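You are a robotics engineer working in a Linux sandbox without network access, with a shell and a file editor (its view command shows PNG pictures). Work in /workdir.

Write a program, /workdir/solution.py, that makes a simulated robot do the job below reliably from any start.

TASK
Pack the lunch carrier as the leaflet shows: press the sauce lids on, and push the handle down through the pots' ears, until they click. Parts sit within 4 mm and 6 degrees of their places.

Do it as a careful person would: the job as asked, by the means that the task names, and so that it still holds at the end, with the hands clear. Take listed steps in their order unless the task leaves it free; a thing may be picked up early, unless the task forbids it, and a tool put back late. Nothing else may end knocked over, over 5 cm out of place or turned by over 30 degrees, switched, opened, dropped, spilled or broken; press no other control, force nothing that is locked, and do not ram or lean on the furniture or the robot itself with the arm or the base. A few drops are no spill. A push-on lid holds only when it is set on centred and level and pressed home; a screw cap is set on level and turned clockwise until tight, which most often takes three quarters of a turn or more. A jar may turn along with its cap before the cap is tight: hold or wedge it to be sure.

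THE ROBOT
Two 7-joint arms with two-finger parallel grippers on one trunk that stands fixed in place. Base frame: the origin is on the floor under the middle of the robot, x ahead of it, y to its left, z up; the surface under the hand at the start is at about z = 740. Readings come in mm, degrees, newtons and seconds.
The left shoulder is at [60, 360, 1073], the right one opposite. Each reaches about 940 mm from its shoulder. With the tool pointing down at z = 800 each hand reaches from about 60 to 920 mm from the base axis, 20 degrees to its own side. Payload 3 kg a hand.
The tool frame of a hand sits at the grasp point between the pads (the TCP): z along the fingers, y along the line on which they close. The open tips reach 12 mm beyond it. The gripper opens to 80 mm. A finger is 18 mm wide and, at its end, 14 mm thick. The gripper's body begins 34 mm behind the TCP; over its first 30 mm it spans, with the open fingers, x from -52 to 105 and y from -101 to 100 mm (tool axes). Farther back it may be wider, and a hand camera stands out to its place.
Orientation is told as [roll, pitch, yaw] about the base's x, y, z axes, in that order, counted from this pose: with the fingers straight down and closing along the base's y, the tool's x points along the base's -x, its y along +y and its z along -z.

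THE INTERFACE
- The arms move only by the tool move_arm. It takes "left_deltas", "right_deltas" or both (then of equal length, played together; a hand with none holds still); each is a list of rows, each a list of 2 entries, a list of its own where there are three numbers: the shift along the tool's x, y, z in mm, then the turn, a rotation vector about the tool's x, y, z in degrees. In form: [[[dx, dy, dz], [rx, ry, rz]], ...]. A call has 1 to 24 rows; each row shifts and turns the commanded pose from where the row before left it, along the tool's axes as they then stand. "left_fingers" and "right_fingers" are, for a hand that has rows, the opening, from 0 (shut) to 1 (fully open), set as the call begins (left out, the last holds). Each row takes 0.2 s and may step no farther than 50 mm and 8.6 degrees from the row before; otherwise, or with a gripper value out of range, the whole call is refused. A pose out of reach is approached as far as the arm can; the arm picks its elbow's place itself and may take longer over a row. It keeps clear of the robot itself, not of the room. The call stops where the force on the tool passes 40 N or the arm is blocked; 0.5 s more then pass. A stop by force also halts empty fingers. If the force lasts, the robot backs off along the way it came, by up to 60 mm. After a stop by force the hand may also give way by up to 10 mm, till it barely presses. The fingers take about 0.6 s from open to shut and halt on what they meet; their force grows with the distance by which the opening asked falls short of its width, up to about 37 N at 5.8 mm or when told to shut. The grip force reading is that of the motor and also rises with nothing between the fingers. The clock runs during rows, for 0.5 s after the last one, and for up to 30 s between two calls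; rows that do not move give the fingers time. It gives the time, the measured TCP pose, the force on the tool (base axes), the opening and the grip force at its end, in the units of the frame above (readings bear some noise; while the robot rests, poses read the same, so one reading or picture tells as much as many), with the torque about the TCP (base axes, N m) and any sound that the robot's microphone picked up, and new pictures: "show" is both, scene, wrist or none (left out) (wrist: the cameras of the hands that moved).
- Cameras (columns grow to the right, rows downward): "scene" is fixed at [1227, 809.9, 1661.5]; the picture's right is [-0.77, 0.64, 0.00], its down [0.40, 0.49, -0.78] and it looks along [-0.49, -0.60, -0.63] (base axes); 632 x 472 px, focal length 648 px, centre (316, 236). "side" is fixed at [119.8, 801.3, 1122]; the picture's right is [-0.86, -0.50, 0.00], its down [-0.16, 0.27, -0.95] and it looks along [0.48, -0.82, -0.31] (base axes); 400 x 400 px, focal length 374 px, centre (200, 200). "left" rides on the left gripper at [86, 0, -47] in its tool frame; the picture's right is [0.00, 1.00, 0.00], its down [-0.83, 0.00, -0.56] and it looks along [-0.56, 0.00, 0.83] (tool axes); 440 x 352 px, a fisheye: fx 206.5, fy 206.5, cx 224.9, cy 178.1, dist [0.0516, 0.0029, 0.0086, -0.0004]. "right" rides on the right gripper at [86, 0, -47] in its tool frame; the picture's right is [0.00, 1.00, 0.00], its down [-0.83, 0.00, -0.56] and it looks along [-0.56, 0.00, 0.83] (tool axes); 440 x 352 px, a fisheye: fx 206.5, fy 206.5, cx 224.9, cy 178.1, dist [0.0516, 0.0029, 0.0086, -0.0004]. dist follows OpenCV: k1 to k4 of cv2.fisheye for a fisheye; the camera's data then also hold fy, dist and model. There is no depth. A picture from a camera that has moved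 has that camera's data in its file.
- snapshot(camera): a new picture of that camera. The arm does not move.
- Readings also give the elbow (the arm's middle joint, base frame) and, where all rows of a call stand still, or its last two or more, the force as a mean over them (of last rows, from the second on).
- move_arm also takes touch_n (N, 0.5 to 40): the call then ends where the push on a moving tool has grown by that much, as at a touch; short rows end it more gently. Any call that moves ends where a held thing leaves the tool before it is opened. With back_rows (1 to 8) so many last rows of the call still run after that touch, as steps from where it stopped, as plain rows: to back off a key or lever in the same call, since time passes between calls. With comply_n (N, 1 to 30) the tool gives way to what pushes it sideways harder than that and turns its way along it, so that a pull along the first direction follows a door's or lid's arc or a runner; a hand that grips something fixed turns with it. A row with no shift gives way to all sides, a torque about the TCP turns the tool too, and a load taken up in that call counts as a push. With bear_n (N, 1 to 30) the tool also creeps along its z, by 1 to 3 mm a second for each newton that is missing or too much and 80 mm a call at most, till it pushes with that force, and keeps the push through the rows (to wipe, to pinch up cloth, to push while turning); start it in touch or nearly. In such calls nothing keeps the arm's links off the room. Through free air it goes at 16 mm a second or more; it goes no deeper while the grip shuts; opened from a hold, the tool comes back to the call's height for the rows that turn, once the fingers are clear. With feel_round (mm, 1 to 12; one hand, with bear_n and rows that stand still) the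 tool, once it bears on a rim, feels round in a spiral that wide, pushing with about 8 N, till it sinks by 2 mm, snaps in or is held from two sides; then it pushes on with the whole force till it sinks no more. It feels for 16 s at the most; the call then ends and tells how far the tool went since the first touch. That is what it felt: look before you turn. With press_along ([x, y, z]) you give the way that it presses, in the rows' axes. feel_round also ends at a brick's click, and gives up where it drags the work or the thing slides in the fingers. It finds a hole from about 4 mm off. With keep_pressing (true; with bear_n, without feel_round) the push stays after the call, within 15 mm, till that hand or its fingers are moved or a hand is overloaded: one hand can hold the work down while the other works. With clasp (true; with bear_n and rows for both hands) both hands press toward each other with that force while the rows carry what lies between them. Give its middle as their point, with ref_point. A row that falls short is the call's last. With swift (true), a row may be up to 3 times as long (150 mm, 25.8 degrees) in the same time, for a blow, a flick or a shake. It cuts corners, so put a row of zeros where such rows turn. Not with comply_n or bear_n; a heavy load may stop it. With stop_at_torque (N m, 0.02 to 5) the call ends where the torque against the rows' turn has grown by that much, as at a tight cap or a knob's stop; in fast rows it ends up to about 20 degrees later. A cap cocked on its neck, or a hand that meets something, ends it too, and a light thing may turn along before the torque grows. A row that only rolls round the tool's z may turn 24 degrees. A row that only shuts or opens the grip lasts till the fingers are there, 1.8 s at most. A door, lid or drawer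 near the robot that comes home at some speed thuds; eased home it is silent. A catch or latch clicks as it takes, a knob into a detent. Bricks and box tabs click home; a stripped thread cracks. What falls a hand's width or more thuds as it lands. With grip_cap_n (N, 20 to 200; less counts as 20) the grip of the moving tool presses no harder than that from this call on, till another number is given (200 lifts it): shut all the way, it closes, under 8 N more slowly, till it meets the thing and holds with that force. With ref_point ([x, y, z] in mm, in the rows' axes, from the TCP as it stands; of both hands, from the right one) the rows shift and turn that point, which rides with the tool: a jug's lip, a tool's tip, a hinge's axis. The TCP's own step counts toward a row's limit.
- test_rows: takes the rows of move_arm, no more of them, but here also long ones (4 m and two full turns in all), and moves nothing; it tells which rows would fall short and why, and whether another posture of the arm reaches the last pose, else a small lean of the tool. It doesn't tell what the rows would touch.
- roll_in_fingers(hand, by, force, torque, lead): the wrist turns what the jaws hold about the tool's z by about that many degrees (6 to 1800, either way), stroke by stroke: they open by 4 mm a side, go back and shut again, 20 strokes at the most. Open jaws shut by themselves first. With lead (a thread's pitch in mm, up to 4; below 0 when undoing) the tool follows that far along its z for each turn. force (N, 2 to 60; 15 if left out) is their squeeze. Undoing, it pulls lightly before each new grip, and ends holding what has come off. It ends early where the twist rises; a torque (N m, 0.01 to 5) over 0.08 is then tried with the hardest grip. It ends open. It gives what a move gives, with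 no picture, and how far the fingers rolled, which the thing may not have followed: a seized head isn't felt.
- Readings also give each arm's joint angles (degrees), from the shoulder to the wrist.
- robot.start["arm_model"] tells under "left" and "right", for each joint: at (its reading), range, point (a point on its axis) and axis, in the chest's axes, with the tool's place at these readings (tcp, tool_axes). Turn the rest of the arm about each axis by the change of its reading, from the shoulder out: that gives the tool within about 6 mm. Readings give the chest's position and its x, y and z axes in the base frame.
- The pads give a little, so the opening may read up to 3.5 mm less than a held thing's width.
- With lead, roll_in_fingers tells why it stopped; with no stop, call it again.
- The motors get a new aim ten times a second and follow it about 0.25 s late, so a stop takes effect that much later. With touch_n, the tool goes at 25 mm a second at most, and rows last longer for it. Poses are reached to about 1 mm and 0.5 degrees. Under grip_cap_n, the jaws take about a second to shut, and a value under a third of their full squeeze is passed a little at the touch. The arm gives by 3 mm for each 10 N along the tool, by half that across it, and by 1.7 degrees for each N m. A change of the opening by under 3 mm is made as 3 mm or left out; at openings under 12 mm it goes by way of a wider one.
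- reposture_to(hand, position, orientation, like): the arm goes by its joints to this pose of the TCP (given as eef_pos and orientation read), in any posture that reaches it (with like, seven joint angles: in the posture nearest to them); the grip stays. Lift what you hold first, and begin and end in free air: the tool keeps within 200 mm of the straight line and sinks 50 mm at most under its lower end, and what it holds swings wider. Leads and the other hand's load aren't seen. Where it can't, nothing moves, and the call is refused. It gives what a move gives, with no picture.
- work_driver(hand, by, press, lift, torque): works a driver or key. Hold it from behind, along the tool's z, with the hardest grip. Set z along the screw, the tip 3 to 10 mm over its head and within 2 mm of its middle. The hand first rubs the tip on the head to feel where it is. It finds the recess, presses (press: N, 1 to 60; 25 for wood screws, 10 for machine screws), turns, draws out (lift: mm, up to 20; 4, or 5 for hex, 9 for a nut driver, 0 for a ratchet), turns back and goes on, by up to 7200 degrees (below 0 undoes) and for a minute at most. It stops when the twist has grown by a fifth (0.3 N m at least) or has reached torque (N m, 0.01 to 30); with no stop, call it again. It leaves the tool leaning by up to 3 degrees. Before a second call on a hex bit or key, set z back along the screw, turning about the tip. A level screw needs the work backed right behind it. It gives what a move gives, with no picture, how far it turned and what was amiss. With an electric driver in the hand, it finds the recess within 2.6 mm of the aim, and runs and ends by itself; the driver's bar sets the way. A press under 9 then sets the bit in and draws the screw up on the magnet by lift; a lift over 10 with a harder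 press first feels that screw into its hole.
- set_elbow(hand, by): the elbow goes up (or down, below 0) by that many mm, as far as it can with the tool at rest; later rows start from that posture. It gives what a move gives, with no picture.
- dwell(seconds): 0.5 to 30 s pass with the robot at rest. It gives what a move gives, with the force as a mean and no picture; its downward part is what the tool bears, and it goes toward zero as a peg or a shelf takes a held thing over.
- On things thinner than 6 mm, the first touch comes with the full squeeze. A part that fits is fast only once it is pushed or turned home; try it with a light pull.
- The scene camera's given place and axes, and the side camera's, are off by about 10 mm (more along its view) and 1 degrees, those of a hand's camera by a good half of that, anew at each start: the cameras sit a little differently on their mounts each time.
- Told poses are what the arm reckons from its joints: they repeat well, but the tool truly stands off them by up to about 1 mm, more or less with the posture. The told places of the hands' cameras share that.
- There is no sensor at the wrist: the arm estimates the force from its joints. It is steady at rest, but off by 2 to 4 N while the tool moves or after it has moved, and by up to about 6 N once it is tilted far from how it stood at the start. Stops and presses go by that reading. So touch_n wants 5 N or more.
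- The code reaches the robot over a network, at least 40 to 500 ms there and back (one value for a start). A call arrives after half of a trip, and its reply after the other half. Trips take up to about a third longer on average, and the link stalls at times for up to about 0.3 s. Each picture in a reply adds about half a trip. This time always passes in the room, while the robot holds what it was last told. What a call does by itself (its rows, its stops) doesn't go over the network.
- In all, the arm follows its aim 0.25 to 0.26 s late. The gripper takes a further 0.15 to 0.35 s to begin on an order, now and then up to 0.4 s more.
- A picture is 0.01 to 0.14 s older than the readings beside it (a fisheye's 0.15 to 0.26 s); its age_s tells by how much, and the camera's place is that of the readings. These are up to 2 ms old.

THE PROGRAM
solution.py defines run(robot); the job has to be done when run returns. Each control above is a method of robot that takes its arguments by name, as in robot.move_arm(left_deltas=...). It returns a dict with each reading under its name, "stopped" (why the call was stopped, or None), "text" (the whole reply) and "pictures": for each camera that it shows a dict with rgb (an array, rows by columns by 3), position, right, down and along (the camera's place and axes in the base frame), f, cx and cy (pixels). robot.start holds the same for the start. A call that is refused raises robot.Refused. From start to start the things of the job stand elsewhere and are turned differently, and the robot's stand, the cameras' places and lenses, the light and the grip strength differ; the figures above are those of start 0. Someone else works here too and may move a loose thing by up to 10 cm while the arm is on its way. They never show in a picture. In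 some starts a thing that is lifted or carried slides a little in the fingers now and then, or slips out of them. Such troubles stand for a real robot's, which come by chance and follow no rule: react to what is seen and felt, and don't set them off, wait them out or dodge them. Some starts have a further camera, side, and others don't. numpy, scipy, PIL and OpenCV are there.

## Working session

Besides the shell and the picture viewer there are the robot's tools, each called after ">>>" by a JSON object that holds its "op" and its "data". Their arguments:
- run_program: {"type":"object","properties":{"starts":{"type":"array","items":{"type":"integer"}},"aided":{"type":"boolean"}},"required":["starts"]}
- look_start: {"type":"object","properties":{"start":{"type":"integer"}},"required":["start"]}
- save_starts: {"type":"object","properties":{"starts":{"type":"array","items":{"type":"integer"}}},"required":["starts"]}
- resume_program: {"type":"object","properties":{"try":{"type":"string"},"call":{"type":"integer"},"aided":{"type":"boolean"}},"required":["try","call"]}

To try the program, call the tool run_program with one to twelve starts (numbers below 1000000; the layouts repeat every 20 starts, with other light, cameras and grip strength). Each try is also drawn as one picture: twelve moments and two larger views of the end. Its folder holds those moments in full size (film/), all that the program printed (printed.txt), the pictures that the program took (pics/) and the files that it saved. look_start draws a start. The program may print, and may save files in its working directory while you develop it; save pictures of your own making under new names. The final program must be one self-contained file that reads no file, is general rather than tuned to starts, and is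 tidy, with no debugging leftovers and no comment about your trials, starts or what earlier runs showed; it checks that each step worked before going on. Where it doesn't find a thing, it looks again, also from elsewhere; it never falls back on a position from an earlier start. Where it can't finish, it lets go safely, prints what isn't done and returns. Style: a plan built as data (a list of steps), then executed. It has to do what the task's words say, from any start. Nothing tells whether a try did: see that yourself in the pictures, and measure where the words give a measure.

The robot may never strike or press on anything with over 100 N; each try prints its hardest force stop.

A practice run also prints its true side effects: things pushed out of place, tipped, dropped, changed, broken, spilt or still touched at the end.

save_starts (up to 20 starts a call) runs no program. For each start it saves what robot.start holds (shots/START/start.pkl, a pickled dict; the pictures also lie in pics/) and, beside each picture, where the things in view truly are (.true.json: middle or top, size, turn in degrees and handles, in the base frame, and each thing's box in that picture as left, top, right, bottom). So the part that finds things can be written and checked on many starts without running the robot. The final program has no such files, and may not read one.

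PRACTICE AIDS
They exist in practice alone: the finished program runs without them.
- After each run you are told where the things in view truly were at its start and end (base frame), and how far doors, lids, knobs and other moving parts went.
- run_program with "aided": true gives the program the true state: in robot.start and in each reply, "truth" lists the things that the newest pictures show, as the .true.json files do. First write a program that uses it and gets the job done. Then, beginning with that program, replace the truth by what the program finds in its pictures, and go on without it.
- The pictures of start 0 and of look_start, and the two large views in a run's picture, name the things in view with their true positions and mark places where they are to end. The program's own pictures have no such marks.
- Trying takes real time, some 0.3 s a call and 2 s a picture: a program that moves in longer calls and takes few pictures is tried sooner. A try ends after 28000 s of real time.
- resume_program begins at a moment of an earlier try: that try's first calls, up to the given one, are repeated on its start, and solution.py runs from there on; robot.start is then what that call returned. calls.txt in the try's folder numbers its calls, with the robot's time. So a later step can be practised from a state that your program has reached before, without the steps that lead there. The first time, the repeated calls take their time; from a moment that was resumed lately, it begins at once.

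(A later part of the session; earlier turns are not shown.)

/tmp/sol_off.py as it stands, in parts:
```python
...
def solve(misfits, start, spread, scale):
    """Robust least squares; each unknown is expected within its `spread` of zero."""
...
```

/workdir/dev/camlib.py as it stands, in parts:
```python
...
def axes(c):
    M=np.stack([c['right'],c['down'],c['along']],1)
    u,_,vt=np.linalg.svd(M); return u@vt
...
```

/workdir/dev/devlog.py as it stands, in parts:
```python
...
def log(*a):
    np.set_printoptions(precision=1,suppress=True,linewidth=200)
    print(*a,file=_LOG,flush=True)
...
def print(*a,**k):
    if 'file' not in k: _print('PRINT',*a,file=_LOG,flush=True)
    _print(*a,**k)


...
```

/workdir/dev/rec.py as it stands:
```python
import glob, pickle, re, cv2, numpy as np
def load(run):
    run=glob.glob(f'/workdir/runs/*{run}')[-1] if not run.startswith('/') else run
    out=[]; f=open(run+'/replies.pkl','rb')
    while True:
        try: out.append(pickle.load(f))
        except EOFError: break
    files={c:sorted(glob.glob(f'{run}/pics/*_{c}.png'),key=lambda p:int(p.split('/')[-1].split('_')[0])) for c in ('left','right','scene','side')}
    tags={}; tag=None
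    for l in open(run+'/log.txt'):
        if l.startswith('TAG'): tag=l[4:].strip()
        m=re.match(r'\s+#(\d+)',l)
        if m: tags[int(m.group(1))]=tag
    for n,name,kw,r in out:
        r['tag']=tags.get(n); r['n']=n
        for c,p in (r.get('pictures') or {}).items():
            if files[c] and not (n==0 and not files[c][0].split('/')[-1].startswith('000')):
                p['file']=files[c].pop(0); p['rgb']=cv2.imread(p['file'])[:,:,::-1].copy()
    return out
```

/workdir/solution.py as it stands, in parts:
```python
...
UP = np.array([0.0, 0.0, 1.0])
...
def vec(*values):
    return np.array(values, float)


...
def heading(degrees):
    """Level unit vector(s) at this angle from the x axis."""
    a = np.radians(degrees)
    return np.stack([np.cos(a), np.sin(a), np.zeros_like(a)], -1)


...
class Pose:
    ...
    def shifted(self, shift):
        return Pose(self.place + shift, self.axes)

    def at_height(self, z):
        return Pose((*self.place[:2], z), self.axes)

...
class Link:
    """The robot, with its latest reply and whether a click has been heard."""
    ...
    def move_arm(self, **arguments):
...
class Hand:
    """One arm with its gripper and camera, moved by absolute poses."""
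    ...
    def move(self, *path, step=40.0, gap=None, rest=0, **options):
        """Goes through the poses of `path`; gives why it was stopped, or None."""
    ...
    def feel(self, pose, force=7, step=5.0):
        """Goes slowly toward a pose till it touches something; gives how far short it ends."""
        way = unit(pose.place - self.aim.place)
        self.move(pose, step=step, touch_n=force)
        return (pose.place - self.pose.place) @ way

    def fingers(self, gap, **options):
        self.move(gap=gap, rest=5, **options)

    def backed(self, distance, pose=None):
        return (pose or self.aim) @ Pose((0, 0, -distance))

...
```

```bash
cd /workdir/dev; cat > x_st.py <<'E'
import re,glob,numpy as np
num=r'-?\d+\.?\d*'
rows=[]
for f in sorted(glob.glob('/workdir/runs/017*/log.txt')):
    fol=None; hand=None; hold=None; last=None
    for l in open(f):
        if l.startswith('   #'): last=l.split()[1]
        if l.startswith('TAG take'): hand=l.split()[2][0]
        m=re.search(r'true-est \[([^\]]*)\]',l)
        te=np.array(list(map(float,re.findall(num,m.group(1)))))[:2] if m else None
        if l.startswith('HOLD'): hold=te
        if l.startswith('FOLLOW True'):
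            fol=te; yaw=float(re.search(r'\]y('+num+')',l).group(1))
        if l.startswith('CHECK') and ('pot ' in l or 'red lid' in l) and te is not None and fol is not None:
            e=np.array(list(map(float,re.findall(num,re.search(r'err \[([^\]]*)\]',l).group(1)))))[:2]
            a=np.radians(yaw); e=np.array([[np.cos(a),-np.sin(a)],[np.sin(a),np.cos(a)]])@e
            true=e+te-fol
            rows.append((e,true))
            print(f[-11:-8],l.split()[1][:3],hand,last,'meas',np.round(e,1),'true',np.round(true,1),'| holder',fol,'hold',hold,'insp',te)
e,t=np.array(rows).transpose(1,0,2); print(np.sqrt((t**2).mean(0)),np.sqrt(((t-e)**2).mean(0)),t.mean(0),e.mean(0))
E
python3 x_st.py
```

```text
200 yel r r meas [-1.2  0. ] true [-0.1  0.1] | holder [0.3 1.3] hold [-0.2  0.3] insp [1.4 1.4]
200 gre r r meas [-1.  -0.9] true [-1. -1.] | holder [0.8 1.3] hold [-0.   0.1] insp [0.8 1.2]
200 red l l meas [-0.7 -1.5] true [-1.1 -2. ] | holder [0.9 0.6] hold [ 0.3 -1.1] insp [0.5 0.1]
202 yel r r meas [0.7 1.3] true [1. 1.] | holder [-1.2 -1.5] hold [ 0.1 -0.6] insp [-0.9 -1.8]
202 gre r r meas [0.1 1. ] true [1.  1.9] | holder [-1.3 -1.7] hold [ 0.1 -0.6] insp [-0.4 -0.8]
204 yel r r meas [-0.6 -1.1] true [-1.1 -1. ] | holder [ 0.9 -0.1] hold [ 0.6 -0.3] insp [ 0.4 -0. ]
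204 gre r r meas [-0.5 -1.5] true [-0.1 -0.9] | holder [ 0.6 -0.5] hold [ 1.2 -0.8] insp [1.  0.1]
204 red l l meas [-1.  -2.3] true [-1. -3.] | holder [0.5 2.1] hold [ 0.3 -1.2] insp [0.5 1.4]
205 yel l l meas [0.9 0.2] true [ 0.9 -0. ] | holder [-1.9  0.8] hold [-0.   1.8] insp [-1.9  0.6]
205 gre r r meas [ 0.4 -0.1] true [1. 1.] | holder [-1.   0.1] hold [-0.7  0.7] insp [-0.4  1.2]
205 red l l meas [ 0.1 -0. ] true [-0. -0.] | holder [-1.6  1.2] hold [-0.3  1.3] insp [-1.7  1.2]
207 yel r r meas [-1.5  0.2] true [-2.  0.] | holder [ 1.6 -0. ] hold [-0.2  0.5] insp [ 1.1 -0.2]
207 gre r r meas [-2.  0.] true [-2.1 -0.1] | holder [ 1.3 -0.2] hold [-0.2 -0.1] insp [ 1.2 -0.3]
207 red l l meas [ 0.2 -1.4] true [-0.1 -1. ] | holder [ 1.5 -1.2] hold [ 1.  -1.8] insp [ 1.2 -0.8]
209 yel r r meas [0.4 0.8] true [0.1 1. ] | holder [-0.1 -0.8] hold [-0.   0.7] insp [-0.4 -0.6]
209 gre r r meas [0.8 1.3] true [1.1 2. ] | holder [-0.9 -0.7] hold [0.3 0.4] insp [-0.6  0. ]
209 red l l meas [-0.7  0.6] true [-0.9  0.1] | holder [-1.   0.3] hold [-0.6  1. ] insp [-1.2 -0.2]
212 yel r r meas [-0.1  0.6] true [1. 0.] | holder [-1.8 -0.1] hold [-0.   0.8] insp [-0.7 -0.7]
212 gre r r meas [0.4 0.9] true [1.9 1. ] | holder [-1.7 -0.6] hold [-0.3  0.2] insp [-0.2 -0.5]
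212 red l l meas [1.1 1.1] true [ 1. -0.] | holder [-1.6  0.9] hold [-0.5  1.6] insp [-1.7 -0.2]
213 yel r r meas [0.2 0.9] true [0.9 1. ] | holder [-1.3  0.3] hold [-1.2  0.5] insp [-0.6  0.4]
213 gre r r meas [ 1.  -0.2] true [ 0.9 -1. ] | holder [-1.1  0.5] hold [-0.5 -1.1] insp [-1.2 -0.3]
213 red l l meas [ 1.2 -0.6] true [3.  0.1] | holder [-3.  -0.2] hold [0.2 0.9] insp [-1.2  0.5]
215 yel r r meas [-0.8  0.2] true [-0.1  0.1] | holder [ 1.  -0.4] hold [-0.  -0.3] insp [ 1.7 -0.5]
215 gre r r meas [-0.9 -0.8] true [-1.2 -1. ] | holder [ 1.5 -0.2] hold [ 0.5 -0.6] insp [ 1.2 -0.4]
215 red l l meas [ 0.  -1.2] true [ 0.9 -1. ] | holder [ 0.6 -0.9] hold [-0.1 -1.5] insp [ 1.5 -0.7]
216 yel l l meas [1.7 0.2] true [ 1.8 -0. ] | holder [-2.2  1.6] hold [0.  1.8] insp [-2.1  1.4]
216 gre r r meas [0.6 0.1] true [1.8 0. ] | holder [-2.4  1.2] hold [-0.9  0.7] insp [-1.2  1.1]
216 red l l meas [0.2 0.6] true [0.7 0.9] | holder [-1.8  1.3] hold [-1.   1.4] insp [-1.3  1.6]
217 yel r r meas [-1.5  0.1] true [-0.9 -0.9] | holder [0.6 1.1] hold [-0.1  0.5] insp [1.2 0.1]
217 gre r r meas [-1.2  0.5] true [-0.9  0. ] | holder [0.8 0.2] hold [0.1 0.8] insp [ 1.1 -0.3]
217 red l l meas [-1.6 -0.9] true [-2. -1.] | holder [ 1.3 -0. ] hold [ 0.1 -1.1] insp [ 0.9 -0.1]
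218 yel r r meas [0.4 0.9] true [ 0.9 -0.1] | holder [-0.4 -0.6] hold [ 0.5 -1. ] insp [ 0.1 -1.6]
218 gre r r meas [0.4 1.2] true [-0.2 -0.1] | holder [ 1.  -0.3] hold [-0.1 -0.9] insp [ 0.4 -1.6]
218 red l l meas [-0.3 -0.1] true [-0.1 -1. ] | holder [-1.1 -0.2] hold [0.1 0.2] insp [-0.9 -1.1]
[1.20295957 1.01240478] [0.65856988 0.58505189] [ 0.14076233 -0.14405655] [-0.13923767 -0.0011994 ]
```

```bash
cd /workdir/dev; for s in 213 205 207; do awk '/THREAD/{f=1} f{print; n++} n>6{exit}' /workdir/runs/017_start$s/log.txt | sed 's/  */ /g' | cut -c1-150; done; sed -n 325,332p /workdir/runs/017_start213/calls.txt | cut -c1-120; ls /workdir/runs | tail -20
```

```text
THREAD short -1.3 is [ 643.5 -148.5 943. ]y90.7t0.3
 #325 r t617 n5 {'fingers': 0.17} [634.0, -76.1, 921.6] [0.3, -55.0, 0.6] F [-2.4, 6.2, 1.2] g 13.6 0.0 J [ -32 40 64 125 -126 49 118]
 #326 r t618 n7 [596.7, -76.8, 947.7] [0.3, -55.0, 0.5] F [-1.7, 4.5, 1.7] g 13.6 0.0 J [ -40 36 73 131 -123 51 118]
 #327 r t624 n22 {'fingers': 0.5} [642.4, -148.9, 993.1] [-0.1, 0.2, 90.5] F [-0.6, 0.7, 2.1] g 39.6 0.1
 #328 r t625 n6 [643.1, -149.1, 956.2] [-0.2, 0.2, 90.4] F [-0.7, 1.2, 1.8] g 39.6 0.1
 #329 r t626 n2 {'touch_n': 7} [643.1, -149.1, 947.7] [-0.2, 0.2, 90.4] F [-1.7, 0.3, 3.1] g 39.6 0.1
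 #330 r t628 n5 {'grip_cap_n': 200, 'fingers': 0.0} [643.1, -149.2, 947.9] [0.1, 0.0, 90.4] F [-0.5, 0.0, 2.2] g 14.2 31.3
THREAD short -2.0 is [ 642.6 -148.4 942.8]y89.6t0.3
 #383 r t750 n5 {'fingers': 0.17} [635.3, -76.0, 920.9] [0.0, -55.1, -0.2] F [0.1, 0.0, 0.2] g 13.6 0.0 J [ -32 40 64 124 -126 51 118]
 #384 r t752 n6 [598.1, -76.1, 946.4] [-0.1, -55.1, -0.2] F [2.4, 0.0, -2.0] g 13.6 0.1 J [ -39 37 73 131 -123 53 118]
 #385 r t757 n22 {'fingers': 0.5} [642.0, -149.2, 991.8] [0.1, -0.1, 89.9] F [1.3, -0.4, 2.2] g 39.4 0.1
 #386 r t759 n6 [642.3, -149.1, 955.3] [0.0, 0.0, 89.8] F [-0.4, -1.4, 2.5] g 39.4 0.0
 #387 r t760 n2 {'touch_n': 7} [642.1, -148.6, 947.7] [0.0, -0.1, 89.8] F [0.1, -1.8, 3.2] g 39.4 0.1
 #388 r t762 n5 {'grip_cap_n': 200, 'fingers': 0.0} [642.1, -148.6, 947.5] [0.0, -0.1, 89.9] F [-0.1, -1.8, 3.2] g 13.9 38.9
THREAD short 1.2 is [636.6 -50.7 945.4]y90.1t0.2
 #363 r t736 n5 {'fingers': 0.17} [628.1, -123.0, 923.2] [0.0, -54.6, 0.1] F [2.4, 1.5, 0.4] g 13.5 0.0 J [ -41 38 67 129 -129 47 119]
 #364 r t738 n6 [590.8, -123.2, 949.2] [0.0, -54.6, 0.0] F [2.5, 1.6, -1.0] g 13.5 0.1 J [ -53 43 81 137 -127 55 114]
 #365 r t743 n22 {'fingers': 0.5} [638.8, -50.1, 991.3] [0.0, 0.0, 90.5] F [-2.2, 1.9, -0.1] g 40.5 0.1
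 #366 r t745 n6 [638.8, -50.8, 954.2] [0.0, 0.0, 90.5] F [-1.0, 0.1, 0.0] g 40.5 0.0
 #367 r t746 n2 {'touch_n': 7} [638.7, -50.2, 947.1] [0.0, -0.1, 90.5] F [-1.3, 0.3, 0.0] g 40.5 0.1
 #368 r t749 n5 {'grip_cap_n': 200, 'fingers': 0.0} [638.7, -50.4, 947.1] [0.0, 0.0, 90.5] F [-1.3, 0.4, 0.2] g 14.0 41.3
325 616.6 s move_arm
326 618.5 s move_arm
327 623.6 s move_arm
328 625.4 s move_arm
329 626.3 s move_arm
330 628.4 s move_arm
331 631.0 s move_arm
332 636.1 s move_arm
015_start108
015_start109
015_start110
015_start111
015_start114
015_start119
016_start28
016_start8
017_start200
017_start202
017_start204
017_start205
017_start207
017_start209
017_start212
017_start213
017_start215
017_start216
017_start217
017_start218
```

```bash
cd /workdir/dev; cp -r src src_017; cat > exp6.py <<'E'

def run(robot):
    link=Link(robot); hand=Hand(link,'right')
    def say(tag):
        r=link.reply; print(tag,r['right_eef_pos'],r['right_orientation'],r['right_force'],r['right_torque'],r['right_finger_gap'],r.get('heard'),r['stopped'])
    def tr():
        r=robot.snapshot(camera='scene')
        print('   ',' '.join(f"{t['name'][:9]} {t['centre']} y{t['yaw']} t{t['tilt']}" for t in r['truth'] if any(c in t['name'] for c in('blue','yellow','green','red','handle'))))
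    tr()
    hand.feel(hand.aim.at_height(947.4)); hand.fingers(0,grip_cap_n=200); say('grip'); tr()
    hand.move(rest=9,bear_n=24); say('press'); tr()
    for a in (3,-6,3,6,-12,6):
        if link.clicked: break
        link.move_arm(right_deltas=[[[0,0,0],[0,0,a/4]]]*4+[Hand.STILL]*2,bear_n=24); say(f'twist {a}'); tr()
    hand.fingers(40); say('open'); hand.move(hand.backed(60),step=15); tr()
E
cat src/*.py exp6.py > ../solution.py
```

```text
(no output)
```

>>> {"op": "resume_program", "data": {"try": "017_start213", "call": 328, "aided": true}}

```text
start 213: the program ran to its end; ended at 648 s after 21 calls; force stops 0; side effects: none; picture: runs/018_start213/film.png
truly, at the start (base frame, mm): blue carrier pot middle [640.0, -150.0, 773.0], turned -90.0 degrees; yellow carrier pot middle [683.0, 25.0, 773.0], turned -90.0 degrees; green carrier pot middle [522.0, 25.0, 773.0], turned -90.0 degrees; red carrier lid middle [773.0, 209.0, 762.0], turned -29.0 degrees; boiled potato middle [828.0, -447.0, 758.0], turned -169.0 degrees; corn cob slice middle [470.0, -429.0, 761.0], turned -4.0 degrees; boiled potato middle [736.0, -310.0, 764.0], turned -128.0 degrees; corn cob slice middle [558.0, -320.0, 761.0], turned -123.0 degrees; boiled potato middle [647.0, -275.0, 764.0], turned 10.0 degrees; corn cob slice middle [496.0, -245.0, 761.0], turned 53.0 degrees; boiled potato middle [646.0, -343.0, 764.0], turned 60.0 degrees; corn cob slice middle [474.0, -340.0, 761.0], turned -143.0 degrees; chilli sauce cup middle [564.0, 289.0, 759.0], turned -22.0 degrees; chilli sauce cup middle [560.0, 160.0, 762.0], turned -90.0 degrees; sauce cup lid middle [468.0, 277.0, 752.0], turned 80.0 degrees; sauce cup lid middle [478.0, 176.0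, 752.0], turned 140.0 degrees
truly, at the end (base frame, mm): blue carrier pot middle [643.0, -149.0, 773.0], turned -87.0 degrees; yellow carrier pot middle [645.0, -149.0, 818.0], turned -87.0 degrees; green carrier pot middle [646.0, -148.0, 863.0], turned -87.0 degrees; red carrier lid middle [648.0, -148.0, 898.0], turned -25.0 degrees; boiled potato middle [670.0, -172.0, 771.0], turned 118.0 degrees; corn cob slice middle [674.0, -175.0, 811.0], turned 104.0 degrees; boiled potato middle [619.0, -175.0, 769.0], turned 160.0 degrees; corn cob slice middle [670.0, -121.0, 811.0], turned -119.0 degrees; boiled potato middle [671.0, -120.0, 769.0], turned -32.0 degrees; corn cob slice middle [618.0, -123.0, 811.0], turned 161.0 degrees; boiled potato middle [614.0, -123.0, 769.0], turned 153.0 degrees; corn cob slice middle [620.0, -178.0, 811.0], turned -154.0 degrees; chilli sauce cup middle [650.0, -178.0, 857.0], turned -20.0 degrees; chilli sauce cup middle [646.0, -117.0, 857.0], turned -44.0 degrees; sauce cup lid middle [646.0, -117.0, 870.0], turned 20.0 degrees; sauce cup lid middle [650.0, -178.0, 870.0], turned 132.0 degrees

grip [643.3, -149.2, 947.6] [-0.2, 0.2, 90.4] [-1.2, 0.5, 2.3] [0.18, -0.1, 0.09] 14.2 None None
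    blue carr [641.0, -150.0, 773.0] y-90.0 t0 yellow ca [642.0, -150.0, 818.0] y-90.0 t0 green car [644.0, -150.0, 863.0] y-90.0 t0 red carri [646.0, -150.0, 898.0] y-28.0 t0
press [644.1, -148.7, 947.2] [-0.4, 0.2, 90.3] [-1.9, -1.3, 24.1] [0.06, 0.06, 0.02] 14.0 None None
    blue carr [641.0, -150.0, 773.0] y-90.0 t0 yellow ca [642.0, -150.0, 818.0] y-90.0 t0 green car [644.0, -150.0, 863.0] y-90.0 t0 red carri [646.0, -150.0, 898.0] y-28.0 t0
twist 3 [644.5, -148.5, 947.0] [-0.2, -0.1, 88.5] [-3.1, -1.5, 23.3] [-0.11, -0.22, 0.72] 14.2 None None
    blue carr [641.0, -150.0, 773.0] y-90.0 t0 yellow ca [642.0, -149.0, 818.0] y-90.0 t0 green car [644.0, -149.0, 863.0] y-90.0 t0 red carri [646.0, -149.0, 898.0] y-29.0 t0
twist -6 [644.5, -148.5, 946.5] [-0.5, 0.0, 92.7] [-1.2, -0.7, 22.9] [0.01, -0.13, -0.52] 14.4 None None
    blue carr [642.0, -150.0, 773.0] y-89.0 t0 yellow ca [643.0, -149.0, 818.0] y-89.0 t0 green car [645.0, -149.0, 863.0] y-89.0 t0 red carri [646.0, -149.0, 898.0] y-27.0 t0
twist 3 [644.3, -148.5, 946.4] [-0.4, -0.2, 91.1] [-2.7, -1.1, 24.2] [0.1, 0.07, 0.28] 14.2 None None
    blue carr [642.0, -150.0, 773.0] y-89.0 t0 yellow ca [643.0, -149.0, 818.0] y-89.0 t0 green car [645.0, -149.0, 863.0] y-89.0 t0 red carri [646.0, -149.0, 898.0] y-27.0 t0
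twist 6 [643.5, -147.9, 946.5] [-0.5, -0.2, 85.8] [-2.0, 1.0, 23.0] [0.02, 0.07, 0.4] 14.2 None None
    blue carr [641.0, -149.0, 773.0] y-93.0 t0 yellow ca [643.0, -148.0, 818.0] y-93.0 t0 green car [645.0, -149.0, 863.0] y-93.0 t0 red carri [646.0, -149.0, 898.0] y-32.0 t0
twist -12 [644.5, -147.9, 946.5] [-0.5, -0.1, 95.4] [-0.5, 1.0, 21.9] [0.35, 0.25, -0.6] 14.2 None None
    blue carr [643.0, -149.0, 773.0] y-86.0 t0 yellow ca [644.0, -149.0, 818.0] y-85.0 t0 green car [646.0, -149.0, 863.0] y-86.0 t0 red carri [648.0, -148.0, 898.0] y-24.0 t0
twist 6 [644.1, -147.8, 946.5] [-0.6, -0.1, 91.7] [-0.9, -1.6, 23.4] [0.37, 0.25, 0.57] 14.2 None None
    blue carr [643.0, -149.0, 773.0] y-87.0 t0 yellow ca [645.0, -149.0, 818.0] y-87.0 t0 green car [647.0, -148.0, 863.0] y-87.0 t0 red carri [648.0, -148.0, 898.0] y-25.0 t0
open [644.5, -148.5, 948.1] [-0.2, -0.1, 91.7] [-1.0, 0.3, 0.5] [0.08, 0.11, 0.06] 40.1 None None
    blue carr [643.0, -149.0, 773.0] y-87.0 t0 yellow ca [645.0, -149.0, 818.0] y-87.0 t0 green car [646.0, -148.0, 863.0] y-87.0 t0 red carri [648.0, -148.0, 898.0] y-25.0 t0
```

```bash
cd /workdir/dev; cat > x_h.py <<'E'
import rec,sys,numpy as np,glob
for s in sorted(glob.glob('/workdir/runs/01[57]_*')):
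    try: R=rec.load(s)
    except Exception as e: continue
    P={}; prev=None
    for n,name,kw,r in R:
        for t in r.get('truth') or []:
            for c in('blue','yellow','green','red'):
                if t['name'].startswith(c) and r.get('pictures'): P[c]=t
        h='left' if 'left_deltas' in kw else 'right'
        if 'bear_n' in kw and r[h+'_eef_pos'][2]>930 and len(kw[h+'_deltas'])<12:
            b=np.array(P['blue']['centre'][:2]); a=np.radians(P['blue']['yaw']%180); M=np.array([[np.cos(a),np.sin(a)],[-np.sin(a),np.cos(a)]])
            f=lambda p:np.round(M@(np.array(p[:2])-b),1)
            print(s[-3:],h[0],'SNAP' if r.get('heard') else '--  ','from',f(prev[h+'_eef_pos']),'to',f(r[h+'_eef_pos']),'z',prev[h+'_eef_pos'][2],r[h+'_eef_pos'][2],'F',np.round(M@r[h+'_force'][:2]),round(r[h+'_force'][2]-prev[h+'_force'][2]),'gap',r[h+'_finger_gap'],round(r[h+'_grasp_force']),'y',f(P['yellow']['centre']),'g',f(P['green']['centre']),'r',f(P['red']['centre']))
        prev=r
E
python3 x_h.py | sed 's/  */ /g'
```

```text
101 r -- from [-0.8 1.4] to [-0.4 1.1] z 964.5 964.4 F [-2. 4.] 19 gap 0.0 30 y [0. 0.] g [0. 0.] r [-1. 1.]
103 r -- from [0. 0.5] to [0.4 0.1] z 964.8 964.7 F [-3. 1.] 21 gap 0.0 28 y [1. 1.] g [ 2. -0.] r [ 2. -1.]
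108 r -- from [ 1.3 -2.5] to [ 1.3 -3.2] z 964.5 964.5 F [-1. 2.] 22 gap 0.0 28 y [ 2. -1.] g [ 2. -2.] r [ 1.9 -4. ]
108 r -- from [ 1.3 -3.2] to [ 1.5 -3.5] z 964.5 964.5 F [-1. 2.] 6 gap 0.0 28 y [ 2. -1.] g [ 2. -2.] r [ 1.9 -4. ]
200 r SNAP from [-2. 0.5] to [-1.7 0.1] z 947.3 946.0 F [-6. 2.] 23 gap 14.0 42 y [-0. 1.] g [-1. 1.] r [-3. 2.]
204 r SNAP from [ 0.8 -0.1] to [ 1.6 -0.4] z 947.3 946.2 F [-6. 5.] 24 gap 14.2 36 y [-1. -0.] g [-2. -0.] r [-4. 1.]
205 r -- from [ 1.4 -1.1] to [ 1.4 -1.8] z 947.5 947.4 F [-4. 1.] 21 gap 13.9 39 y [ 0. -1.] g [ 1. -2.] r [ 1. -2.]
205 r SNAP from [ 0.7 -2.3] to [ 1. -2.2] z 947.6 947.5 F [-3. 7.] 23 gap 13.9 38 y [ 0. -1.] g [ 0. -3.] r [ 0. -3.]
207 r -- from [-0.4 1.3] to [-0.3 0.1] z 947.1 947.0 F [-4. 3.] 23 gap 14.0 42 y [-0. 2.] g [-0. 3.] r [-1. 3.]
207 l -- from [0.1 1. ] to [-0.3 0.6] z 946.7 946.6 F [5. 3.] 24 gap 13.9 42 y [-0. 2.] g [-1. 3.] r [-2. 3.]
209 r SNAP from [ 0.5 -0.2] to [ 1. -0.3] z 947.2 945.9 F [-6. -2.] 21 gap 14.1 35 y [1.2 0.8] g [2.3 1.6] r [1.3 1.8]
212 r SNAP from [ 0.1 -3.4] to [-0.4 -2.5] z 947.0 945.3 F [-5. 8.] 21 gap 14.3 36 y [ 0. -2.] g [ 2. -3.] r [ 2. -4.]
213 r -- from [ 0.8 -2.1] to [ 1.2 -3.6] z 947.9 947.7 F [-3. 1.] 21 gap 14.0 31 y [ 0. -1.] g [ 0. -3.] r [ 0. -5.]
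213 r -- from [ 2.1 -3.4] to [ 2.3 -4.2] z 947.0 947.0 F [-3. 1.] 24 gap 14.2 31 y [ 1. -2.] g [ 1. -3.] r [ 1. -5.]
213 r SNAP from [ 1.8 -2.9] to [ 2.1 -3.1] z 947.0 946.9 F [-4. 6.] 22 gap 14.0 31 y [ 0. -2.] g [ 0. -4.] r [ 1. -5.]
215 r SNAP from [-0.5 -0.7] to [ 0.4 -0.4] z 946.2 944.9 F [-2. 3.] 22 gap 14.2 39 y [0. 0.] g [-1. 0.] r [-2. -1.]
216 r SNAP from [-1.9 -1.2] to [-1.6 -1.3] z 947.8 946.2 F [-3. 7.] 26 gap 14.3 36 y [ 0. -1.] g [ 0. -2.] r [ 1. -3.]
217 r SNAP from [ 0.8 -1.8] to [ 2.3 -0.5] z 947.0 945.4 F [2. 2.] 23 gap 14.3 36 y [-1.1 -0.9] g [-1.1 -0.9] r [-3.2 -1.6]
218 r SNAP from [-1.9 -0.2] to [-1.1 -0.7] z 946.8 945.3 F [-2. 1.] 25 gap 14.0 44 y [ 0. -1.] g [ 1. -1.] r [ 0. -1.]
```

```bash
cd /workdir/dev; cat > exp6.py <<'E'

def run(robot):
    link=Link(robot); hand=Hand(link,'right')
    def say(tag):
        r=link.reply; print(tag,r['right_eef_pos'],r['right_orientation'],r['right_force'],r['right_torque'],r['right_finger_gap'],r.get('heard'),r['stopped'])
    def tr():
        r=robot.snapshot(camera='scene')
        print('   ',' '.join(f"{t['name'][:9]} {t['centre']} y{t['yaw']} t{t['tilt']}" for t in r['truth'] if any(c in t['name'] for c in('blue','yellow','green','red','handle'))))
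    hand.feel(hand.aim.at_height(947.4)); hand.fingers(0,grip_cap_n=200); say('grip')
    home=hand.aim
    for d in (0,-1,1,-2,2,-3,3):
        hand.move(hand.aim.shifted(20*UP),step=6); hand.move(home.shifted((0,d,6)),step=6); say(f'lifted {d}')
        hand.feel(home.shifted((0,d,-3)),step=3); say('  felt')
        hand.move(rest=9,bear_n=24); say('  press')
        if link.clicked: break
    tr()
    hand.fingers(40); say('open'); hand.move(hand.backed(60),step=15); tr()
E
sed -i 's/shifted(20\*UP)/shifted((4 if d==0 else 16)*UP)/' exp6.py; cat src/*.py exp6.py > ../solution.py
```

```text
(no output)
```

>>> {"op": "resume_program", "data": {"try": "017_start213", "call": 328, "aided": true}}

```text
start 213: the program ran to its end; ended at 646 s after 14 calls; force stops 0; side effects: none; picture: runs/019_start213/film.png
truly, at the start (base frame, mm): blue carrier pot middle [640.0, -150.0, 773.0], turned -90.0 degrees; yellow carrier pot middle [683.0, 25.0, 773.0], turned -90.0 degrees; green carrier pot middle [522.0, 25.0, 773.0], turned -90.0 degrees; red carrier lid middle [773.0, 209.0, 762.0], turned -29.0 degrees; boiled potato middle [828.0, -447.0, 758.0], turned -169.0 degrees; corn cob slice middle [470.0, -429.0, 761.0], turned -4.0 degrees; boiled potato middle [736.0, -310.0, 764.0], turned -128.0 degrees; corn cob slice middle [558.0, -320.0, 761.0], turned -123.0 degrees; boiled potato middle [647.0, -275.0, 764.0], turned 10.0 degrees; corn cob slice middle [496.0, -245.0, 761.0], turned 53.0 degrees; boiled potato middle [646.0, -343.0, 764.0], turned 60.0 degrees; corn cob slice middle [474.0, -340.0, 761.0], turned -143.0 degrees; chilli sauce cup middle [564.0, 289.0, 759.0], turned -22.0 degrees; chilli sauce cup middle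 [560.0, 160.0, 762.0], turned -90.0 degrees; sauce cup lid middle [468.0, 277.0, 752.0], turned 80.0 degrees; sauce cup lid middle [478.0, 176.0, 752.0], turned 140.0 degrees
truly, at the end (base frame, mm): blue carrier pot middle [642.0, -150.0, 773.0], turned -90.0 degrees; yellow carrier pot middle [644.0, -149.0, 818.0], turned -90.0 degrees; green carrier pot middle [645.0, -149.0, 863.0], turned -90.0 degrees; red carrier lid middle [646.0, -150.0, 898.0], turned -28.0 degrees; carrier handle middle [642.0, -150.0, 862.0], turned -90.0 degrees; lunch board middle [600.0, -150.0, 744.0], turned -90.0 degrees; lunch carrier leaflet middle [919.0, -152.0, 873.0], turned -90.0 degrees
grip [643.2, -149.2, 947.2] [-0.2, 0.2, 90.4] [-1.7, 0.5, 3.4] [0.13, -0.16, 0.13] 14.0 None None
lifted 0 [643.2, -149.4, 953.0] [-0.2, 0.2, 90.4] [-1.2, 1.7, 0.6] [0.08, -0.02, -0.12] 14.0 None None
  felt [643.3, -149.1, 947.2] [-0.2, 0.2, 90.4] [-0.6, 2.2, 2.1] [-0.05, 0.03, -0.01] 14.0 None stopped in row 6 (right hand): the force on the tool changed by as much as was asked; the commanded pose now lies on the row's line, as far along as the tool got
  press [644.0, -148.8, 946.9] [-0.3, 0.2, 90.3] [-1.8, 0.2, 23.3] [-0.17, 0.2, -0.06] 14.0 None None
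lifted -1 [643.4, -149.9, 954.5] [-0.1, 0.2, 90.4] [-1.6, -1.0, -12.1] [0.09, -0.15, 0.2] 14.0 None None
  felt [642.8, -149.7, 948.9] [-0.1, 0.2, 90.4] [-0.2, 0.1, -11.2] [-0.01, 0.1, 0.05] 14.0 None None
  press [643.0, -150.0, 947.3] [-0.3, 0.2, 90.4] [-4.9, -3.1, 10.1] [-0.15, 0.3, 0.12] 14.0 None None
    blue carr [642.0, -149.0, 773.0] y-90.0 t0 yellow ca [644.0, -149.0, 818.0] y-90.0 t0 green car [646.0, -149.0, 863.0] y-90.0 t0 red carri [647.0, -149.0, 899.0] y-28.0 t0 carrier h [643.0, -149.0, 862.0] y-90.0 t0
open [643.4, -149.8, 947.5] [-0.2, 0.2, 90.4] [-0.4, -0.6, 0.1] [0.09, 0.16, 0.06] 40.0 None None
    blue carr [642.0, -150.0, 773.0] y-90.0 t0 yellow ca [644.0, -149.0, 818.0] y-90.0 t0 green car [645.0, -149.0, 863.0] y-90.0 t0 red carri [646.0, -150.0, 898.0] y-28.0 t0 carrier h [642.0, -150.0, 862.0] y-90.0 t0
```

```bash
cd /workdir/dev; cat > exp6.py <<'E'

def run(robot):
    link=Link(robot); hand=Hand(link,'right')
    def say(tag):
        r=link.reply; print(tag,r['right_eef_pos'],r['right_orientation'][:2],np.round(r['right_force']),r.get('heard') or '',r['stopped'] and 'stop' or '')
    def step(dx,dy,dz,tag):
        link.move_arm(right_deltas=[[(hand.aim.axes.T@vec(dx,dy,dz)).tolist(),[0,0,0]],Hand.STILL]); say(tag)
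        return link.clicked
    hand.feel(hand.aim.at_height(947.4)); hand.fingers(0,grip_cap_n=200); say('grip')
    for x in (0,-1.5,-1.5,-1.5):
        if step(0,0,2,'up') or step(x,0,0,'side') or step(0,0,-2,'down'): break
        if any(step(0,0,-2.5,'  d') for _ in range(4)) or any(step(0,0,5,'  u') for _ in range(2)): break
    hand.fingers(40); say('open'); hand.move(hand.backed(60),step=15)
E
cat src/*.py exp6.py > ../solution.py
```

```text
(no output)
```

>>> {"op": "resume_program", "data": {"try": "017_start213", "call": 328, "aided": true}}

```text
start 213: the program ran to its end; ended at 643 s after 14 calls; force stops 0; side effects: none; picture: runs/020_start213/film.png
truly, at the start (base frame, mm): blue carrier pot middle [640.0, -150.0, 773.0], turned -90.0 degrees; yellow carrier pot middle [683.0, 25.0, 773.0], turned -90.0 degrees; green carrier pot middle [522.0, 25.0, 773.0], turned -90.0 degrees; red carrier lid middle [773.0, 209.0, 762.0], turned -29.0 degrees; boiled potato middle [828.0, -447.0, 758.0], turned -169.0 degrees; corn cob slice middle [470.0, -429.0, 761.0], turned -4.0 degrees; boiled potato middle [736.0, -310.0, 764.0], turned -128.0 degrees; corn cob slice middle [558.0, -320.0, 761.0], turned -123.0 degrees; boiled potato middle [647.0, -275.0, 764.0], turned 10.0 degrees; corn cob slice middle [496.0, -245.0, 761.0], turned 53.0 degrees; boiled potato middle [646.0, -343.0, 764.0], turned 60.0 degrees; corn cob slice middle [474.0, -340.0, 761.0], turned -143.0 degrees; chilli sauce cup middle [564.0, 289.0, 759.0], turned -22.0 degrees; chilli sauce cup middle [560.0, 160.0, 762.0], turned -90.0 degrees; sauce cup lid middle [468.0, 277.0, 752.0], turned 80.0 degrees; sauce cup lid middle [478.0, 176.0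, 752.0], turned 140.0 degrees
truly, at the end (base frame, mm): blue carrier pot middle [641.0, -150.0, 773.0], turned -90.0 degrees; yellow carrier pot middle [642.0, -150.0, 818.0], turned -90.0 degrees; green carrier pot middle [644.0, -150.0, 863.0], turned -90.0 degrees; red carrier lid middle [645.0, -150.0, 898.0], turned -28.0 degrees; carrier handle middle [641.0, -150.0, 862.0], turned -90.0 degrees; lunch board middle [600.0, -150.0, 744.0], turned -90.0 degrees; lunch carrier leaflet middle [919.0, -152.0, 873.0], turned -90.0 degrees
grip [643.2, -149.2, 947.2] [-0.2, 0.2] [-2.  0.  3.]  
up [643.0, -149.4, 948.8] [-0.2, 0.2] [-1.  2.  1.]  
side [642.9, -149.3, 948.8] [-0.2, 0.2] [-1.  1.  1.]  
down [643.1, -149.1, 947.2] [-0.2, 0.2] [-2.  1.  3.]  
  d [643.1, -149.0, 947.2] [-0.2, 0.2] [-2.  0.  7.]  
  d [643.4, -149.0, 947.2] [-0.1, 0.2] [-2. -1. 13.]  
  d [643.6, -149.1, 947.3] [-0.2, 0.2] [-3. -2. 18.]  
  d [643.6, -149.1, 947.2] [-0.3, 0.2] [-3. -1. 23.]  
  u [643.5, -149.1, 947.3] [-0.4, 0.2] [-2.  1. 13.]  
  u [643.2, -150.0, 946.9] [-0.2, 0.2] [-2. -1.  2.]  
up [642.2, -150.5, 947.9] [0.1, 0.3] [-4. -2. -1.] snap 
open [642.3, -150.1, 947.7] [-0.1, 0.3] [-1. -1.  2.]
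```

```bash
cd /workdir/dev; cat > exp6.py <<'E'

def run(robot):
    link=Link(robot); hand=Hand(link,'right')
    def say(tag):
        r=link.reply; print(tag,r['right_eef_pos'],r['right_orientation'][:2],np.round(r['right_force']),r.get('heard') or '',r['stopped'] and 'stop' or '')
    hand.feel(hand.aim.at_height(947.4).shifted((.7,.7,0))); hand.fingers(0,grip_cap_n=200); say('grip')
    for circle in (0,2,3.5):
        if circle:
            hand.move(rest=4,bear_n=6); say('ease')
            hand.move(*(hand.aim.shifted(circle*way) for way in heading(np.arange(0,361,30))),hand.aim,bear_n=6); say('circle')
        hand.move(rest=9,bear_n=24); say('press')
        if link.clicked: break
    hand.fingers(40); say('open'); hand.move(hand.backed(60),step=15); say('back')
E
cat src/*.py exp6.py > ../solution.py
```

```text
(no output)
```

>>> {"op": "resume_program", "data": {"try": "017_start213", "call": 328, "aided": true}}

```text
start 213: the program ran to its end; ended at 650 s after 11 calls; force stops 0; side effects: none; picture: runs/021_start213/film.png
truly, at the start (base frame, mm): blue carrier pot middle [640.0, -150.0, 773.0], turned -90.0 degrees; yellow carrier pot middle [683.0, 25.0, 773.0], turned -90.0 degrees; green carrier pot middle [522.0, 25.0, 773.0], turned -90.0 degrees; red carrier lid middle [773.0, 209.0, 762.0], turned -29.0 degrees; boiled potato middle [828.0, -447.0, 758.0], turned -169.0 degrees; corn cob slice middle [470.0, -429.0, 761.0], turned -4.0 degrees; boiled potato middle [736.0, -310.0, 764.0], turned -128.0 degrees; corn cob slice middle [558.0, -320.0, 761.0], turned -123.0 degrees; boiled potato middle [647.0, -275.0, 764.0], turned 10.0 degrees; corn cob slice middle [496.0, -245.0, 761.0], turned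 53.0 degrees; boiled potato middle [646.0, -343.0, 764.0], turned 60.0 degrees; corn cob slice middle [474.0, -340.0, 761.0], turned -143.0 degrees; chilli sauce cup middle [564.0, 289.0, 759.0], turned -22.0 degrees; chilli sauce cup middle [560.0, 160.0, 762.0], turned -90.0 degrees; sauce cup lid middle [468.0, 277.0, 752.0], turned 80.0 degrees; sauce cup lid middle [478.0, 176.0, 752.0], turned 140.0 degrees
truly, at the end (base frame, mm): blue carrier pot middle [641.0, -149.0, 773.0], turned -90.0 degrees; yellow carrier pot middle [643.0, -149.0, 818.0], turned -90.0 degrees; green carrier pot middle [644.0, -149.0, 863.0], turned -90.0 degrees; red carrier lid middle [646.0, -149.0, 898.0], turned -28.0 degrees; carrier handle middle [646.0, -149.0, 862.0], turned -90.0 degrees; lunch board middle [600.0, -150.0, 744.0], turned -90.0 degrees; lunch carrier leaflet middle [919.0, -152.0, 873.0], turned -90.0 degrees
grip [643.9, -148.5, 947.4] [-0.2, 0.2] [-1. -0.  3.]  
press [644.7, -148.2, 947.3] [-0.3, 0.2] [-2. -2. 23.]  
ease [644.3, -148.3, 947.3] [-0.4, 0.2] [-0.  1.  6.]  
circle [644.5, -149.0, 947.2] [-0.1, 0.2] [-0.  0.  6.]  
press [645.2, -148.8, 947.2] [-0.3, 0.2] [-2. -4. 23.]  
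ease [644.2, -148.9, 947.1] [-0.4, 0.2] [ 0. -2.  6.]  
circle [644.7, -149.6, 946.6] [-0.3, 0.2] [ 0. -2.  6.]  
press [644.9, -149.3, 946.6] [-0.3, 0.2] [-1. -4. 24.]  
open [644.8, -149.7, 946.6] [-0.1, 0.2] [-0. -2. -0.]  
back [643.7, -148.4, 997.0] [-0.2, 0.1] [-2. -1.  1.]
```

```bash
cd /workdir/dev; cat > x_b.py <<'E'
import re,glob,numpy as np,collections
num=r'-?\d+\.?\d*'
for f in sorted(glob.glob('/workdir/runs/017*/log.txt')):
    D=collections.defaultdict(list); last=None
    for l in open(f):
        if l.startswith('   #'): last=l.split()[1]
        m=re.search(r'true-est \[([^\]]*)\]',l)
        if not m: continue
        te=np.array(list(map(float,re.findall(num,m.group(1)))))[:2]
        if np.abs(te).max()>5: continue
        w=l.split()
        if w[0]=='CHECK': D[last+' chk '+('pot' if w[2]=='pot' else w[1][:3])].append(te)
        if w[0]=='FOLLOW': D[last+' fol'].append(te)
        if w[0]=='HOLD' and w[2]!='pot': D[last+' hold'].append(te)
        if w[0]=='TOOK': D[last+' took '+('pot' if 'pot[' in l else 'x')].append(te)
    print(f[-11:-8],' '.join(f"{k}{np.round(np.mean(v,0),1)}" for k,v in sorted(D.items()) if k[0]=='r').replace('r ','').replace('  ',' '))
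E
python3 x_b.py; grep -h "seats" /workdir/runs/017*/log.txt | sed 's/.*seats//; s/array//g; s/  */ /g'
```

```text
200 chk cor[1.1 0.9] chk pot[0.8 0.6] fol[0.9 1. ] hold[0.1 0.4] took pot[-0.6 0.4] took x[0.7 0.9]
202 chk cor[-0.6 -1.4] chk pot[-0.3 -1.1] fol[-0.8 -1.5] hold[ 0.1 -0.5] took pot[-1. -1.] took x[-0.5 -1.2]
204 chk cor[1.2 0. ] chk pot[ 1.1 -0. ] chk sau[ 1.2 -0. ] fol[ 0.8 -0.2] hold[ 0.8 -0.2] took pot[ 0.1 -0.8] took x[ 0.8 -0.3]
205 chk cor[-0.1 0.2] chk pot[-0.6 0.6] chk sau[-0.1 0.4] fol[-0.7 0.5] hold[-0.1 0.5] took pot[-0.6 0.4] took x[-0.1 0.8]
207 chk cor[ 1.5 -0.4] chk pot[ 1.2 -0.1] fol[ 1.3 -0.2] hold[-0.4 0.8] took pot[-1.  0.4] took x[0.8 0.3]
209 chk cor[-0.3 -0.3] chk pot[-0.1 -0.2] fol[-0.4 -0.4] hold[0.1 0.3] took pot[-0.6 0.6] took x[-0.2 0.4]
212 chk cor[-0.4 -0.6] chk pot[-0.2 -0.8] chk sau[-0.8 -0.8] fol[-0.9 -0.7] hold[ 0.6 -0.4] took pot[-0.4 0. ] took x[-0.7 -0.4]
213 chk cor[-1.1 -0.3] chk pot[-1.2 0.1] chk sau[-0.4 -0.2] fol[-1. -0.1] hold[-0.4 0.3] took pot[-0.6 -0.3] took x[-0.9 -0.2]
215 chk cor[ 1.2 -0.6] chk pot[ 1.5 -0.9] chk sau[ 1.9 -0.4] fol[ 1.5 -0.5] hold[ 0.5 -0.6] took pot[ 0.2 -0.8] took x[ 0.7 -0.1]
216 chk cor[-1.3 0.8] chk pot[-1.7 0.7] chk sau[-2.  0.8] fol[-1.8 1. ] hold[-0.5 1. ] took pot[0. 0.2] took x[-0.7 0.7]
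217 chk cor[0.7 0. ] chk pot[ 0.7 -0.2] chk sau[ 0.4 -0.3] fol[ 0.6 -0.1] hold[0.3 0.1] took pot[-0. -0.7] took x[0.8 0.5]
218 chk cor[-0.3 -1.4] chk pot[-0.2 -1.5] fol[-0.1 -1.2] hold[ 0.1 -1. ] took pot[ 0.4 -0.6] took x[-0.3 -1.2]
 [([ 0.1, -0.9, -13.3, -0.5, 0.4, 0.7]), ([ 6.2, -1.2, 11. , 0.2, 0.4, -0.1])]
 [([ 4.8, -1.4, 1.1, -0.1, 0.2, 0.3]), ([-2.9, -0.5, 8.5, 0.1, -0.2, -0.1])]
 [([ 0.5, -0.9, -2.3, -0. , -0.4, 0.2]), ([-2.4, 1. , 2.5, 0.7, 0.2, -0.5])]
 [([-0.4, -1.4, -1.8, -0.1, 0. , -0.3]), ([-5.2, -2.4, 9.5, 0.2, 0.3, -0.3])]
 [([-1.3, -1.5, -8.2, 0.2, 0.2, 0.1]), ([ 2.3, -0. , 9.8, -0.3, -0.2, -0. ])]
 [([ 1.7, -2. , -18.8, -0.5, -0.2, 0.4]), ([-3.3, 1.2, -6.3, 0.5, -0.2, -0.2])]
 [([ 4.2, 3.9, 8.8, -0.5, 0.3, -0.2]), ([ 8.3, -3.2, 2. , 0.1, 0.1, 0.2])]
 [([ 0.9, -3.1, 5.6, 0.1, -0.1, 0.2]), ([4.4, 1.1, 0.8, 0. , 0.2, 0.1])]
 [([-2.3, -0.2, 3.3, 0.3, -0.6, 0.4]), ([ 2.2, 2.9, 6.2, -0.8, 0.2, 0.5])]
 [([ 9.9, 9. , 2.4, -0.1, 0.2, -0.3]), ([-0.5, -4.8, 1.1, -0.5, -0.5, -0.4])]
 [([ 2.2, -2.5, 5.9, -0.2, 0.6, 0.2]), ([ 4. , -5.6, 6.4, 0.2, 0.1, 0.1])]
 [([ 5.8, 0.1, -2.8, 0.2, 0.4, 0.1]), ([ 1.5, 4.5, -2.4, 0.2, 0.5, -0.4])]
```

```bash
cd /workdir/dev; cat > x_b.py <<'E'
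import re,glob,numpy as np,collections
num=r'-?\d+\.?\d*'
np.set_printoptions(precision=1,suppress=True)
for f in sorted(glob.glob('/workdir/runs/017*/log.txt')):
    D=collections.defaultdict(list); last=None
    for l in open(f):
        if l.startswith('   #') and "'show'" in l:
            v=list(map(float,re.findall(num,l.split('}')[1])[:6])); last=(l.split()[1],v)
        m=re.search(r'true-est \[([^\]]*)\]',l)
        if not m: continue
        te=np.array(list(map(float,re.findall(num,m.group(1)))))[:2]
        if np.abs(te).max()>5 or last[0]!='r': continue
        w=l.split()
        if w[0] in('CHECK','FOLLOW','TOOK','HOLD'): D[w[0]].append((last[1][5],te,last[1][:3]))
    out=f[-11:-8]
    for name,keys in (('took',['TOOK']),('chk',['CHECK']),('fol',['FOLLOW']),('hold',['HOLD'])):
        A=[];b=[]
        for yaw,te,p in sum((D[k] for k in keys),[]):
            c,s=np.cos(np.radians(yaw)),np.sin(np.radians(yaw))
            A+=[[1,0,c,-s],[0,1,s,c]]; b+=list(te)
        A,b=np.array(A),np.array(b); x=np.linalg.solve(A.T@A+.1*np.eye(4),A.T@b)
        out+=f' {name} W{x[:2]} T{x[2:]} {np.std(A@x-b):.1f}'
    print(re.sub(' +',' ',out))
E
python3 x_b.py
```

```text
200 took W[0.9 0.4] T[0.5 0.6] 0.6 chk W[0.8 0.9] T[-0.2 -0.1] 0.5 fol W[0.8 1.1] T[-0.1 -0.2] 0.2 hold W[ 0.2 -0.1] T[0.7 0.1] 0.4
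202 took W[-0.7 -1.1] T[-0.1 -0.2] 0.6 chk W[-0.6 -1.6] T[ 0.3 -0.4] 0.4 fol W[-1.1 -1.4] T[-0.3 -0.4] 0.2 hold W[ 0.2 -0.4] T[-0.2 0.1] 0.5
204 took W[ 0.4 -0.7] T[ 0.6 -0.2] 0.6 chk W[ 0.7 -0. ] T[-0.1 -0.5] 0.3 fol W[ 0.5 -0.1] T[-0.1 -0.4] 0.3 hold W[ 1. -0.7] T[0.6 0.1] 0.5
205 took W[-0.5 0.6] T[ 0.3 -0.4] 0.5 chk W[-0.6 0.4] T[-0.1 -0.4] 0.4 fol W[-0.9 0.4] T[ 0.1 -0.3] 0.3 hold W[-0.2 0. ] T[ 0.6 -0.1] 0.5
207 took W[ 0.5 -0.8] T[1.4 0.5] 0.6 chk W[ 0.9 -0.3] T[-0.1 -0.4] 0.4 fol W[ 1.1 -0.1] T[-0.2 -0.3] 0.3 hold W[-0.6 0.1] T[ 0.7 -0.4] 0.5
209 took W[-0.7 0.5] T[-0.2 -0.5] 0.6 chk W[-0.3 -0.3] T[ 0. -0.1] 0.3 fol W[-0.6 -0.2] T[-0.3 -0.3] 0.3 hold W[0.1 0.1] T[ 0.4 -0. ] 0.4
212 took W[-1.1 -0.1] T[-0.4 -0.7] 0.5 chk W[-0.7 -0.6] T[-0.3 -0.2] 0.4 fol W[-1.2 -0.5] T[-0.2 -0.2] 0.3 hold W[ 0.6 -0.1] T[-0.1 0.1] 0.7
213 took W[-1.1 0.3] T[-0.4 -0.6] 0.8 chk W[-1. 0.1] T[-0.3 0. ] 0.4 fol W[-1.2 0. ] T[-0.1 -0.2] 0.4 hold W[-0.6 0.8] T[-0.9 -0.4] 0.8
215 took W[ 1.1 -0.3] T[0. 0.7] 0.5 chk W[ 1.1 -0.4] T[-0.6 -0.3] 0.4 fol W[ 1.4 -0.4] T[-0. -0.1] 0.3 hold W[ 0.5 -0.7] T[0.1 0.2] 0.7
216 took W[-0.8 0.4] T[ 0.4 -0.1] 0.5 chk W[-1.3 0.9] T[-0. 0.4] 0.4 fol W[-1.6 0.9] T[0.2 0.3] 0.3 hold W[-0.2 0.8] T[0.3 0.4] 0.4
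217 took W[ 0.8 -0.1] T[0.5 0.3] 0.6 chk W[0.6 0.1] T[-0.5 -0.3] 0.3 fol W[0.5 0.2] T[-0.2 -0.4] 0.3 hold W[-0.1 -0. ] T[ 0.6 -0.1] 0.6
218 took W[-0.2 -0.8] T[-0.3 -0.2] 0.5 chk W[-0.3 -1. ] T[-0.6 0.2] 0.3 fol W[-0.1 -1. ] T[-0.3 0.1] 0.4 hold W[ 0.2 -0.7] T[-0.4 0.1] 0.5
```

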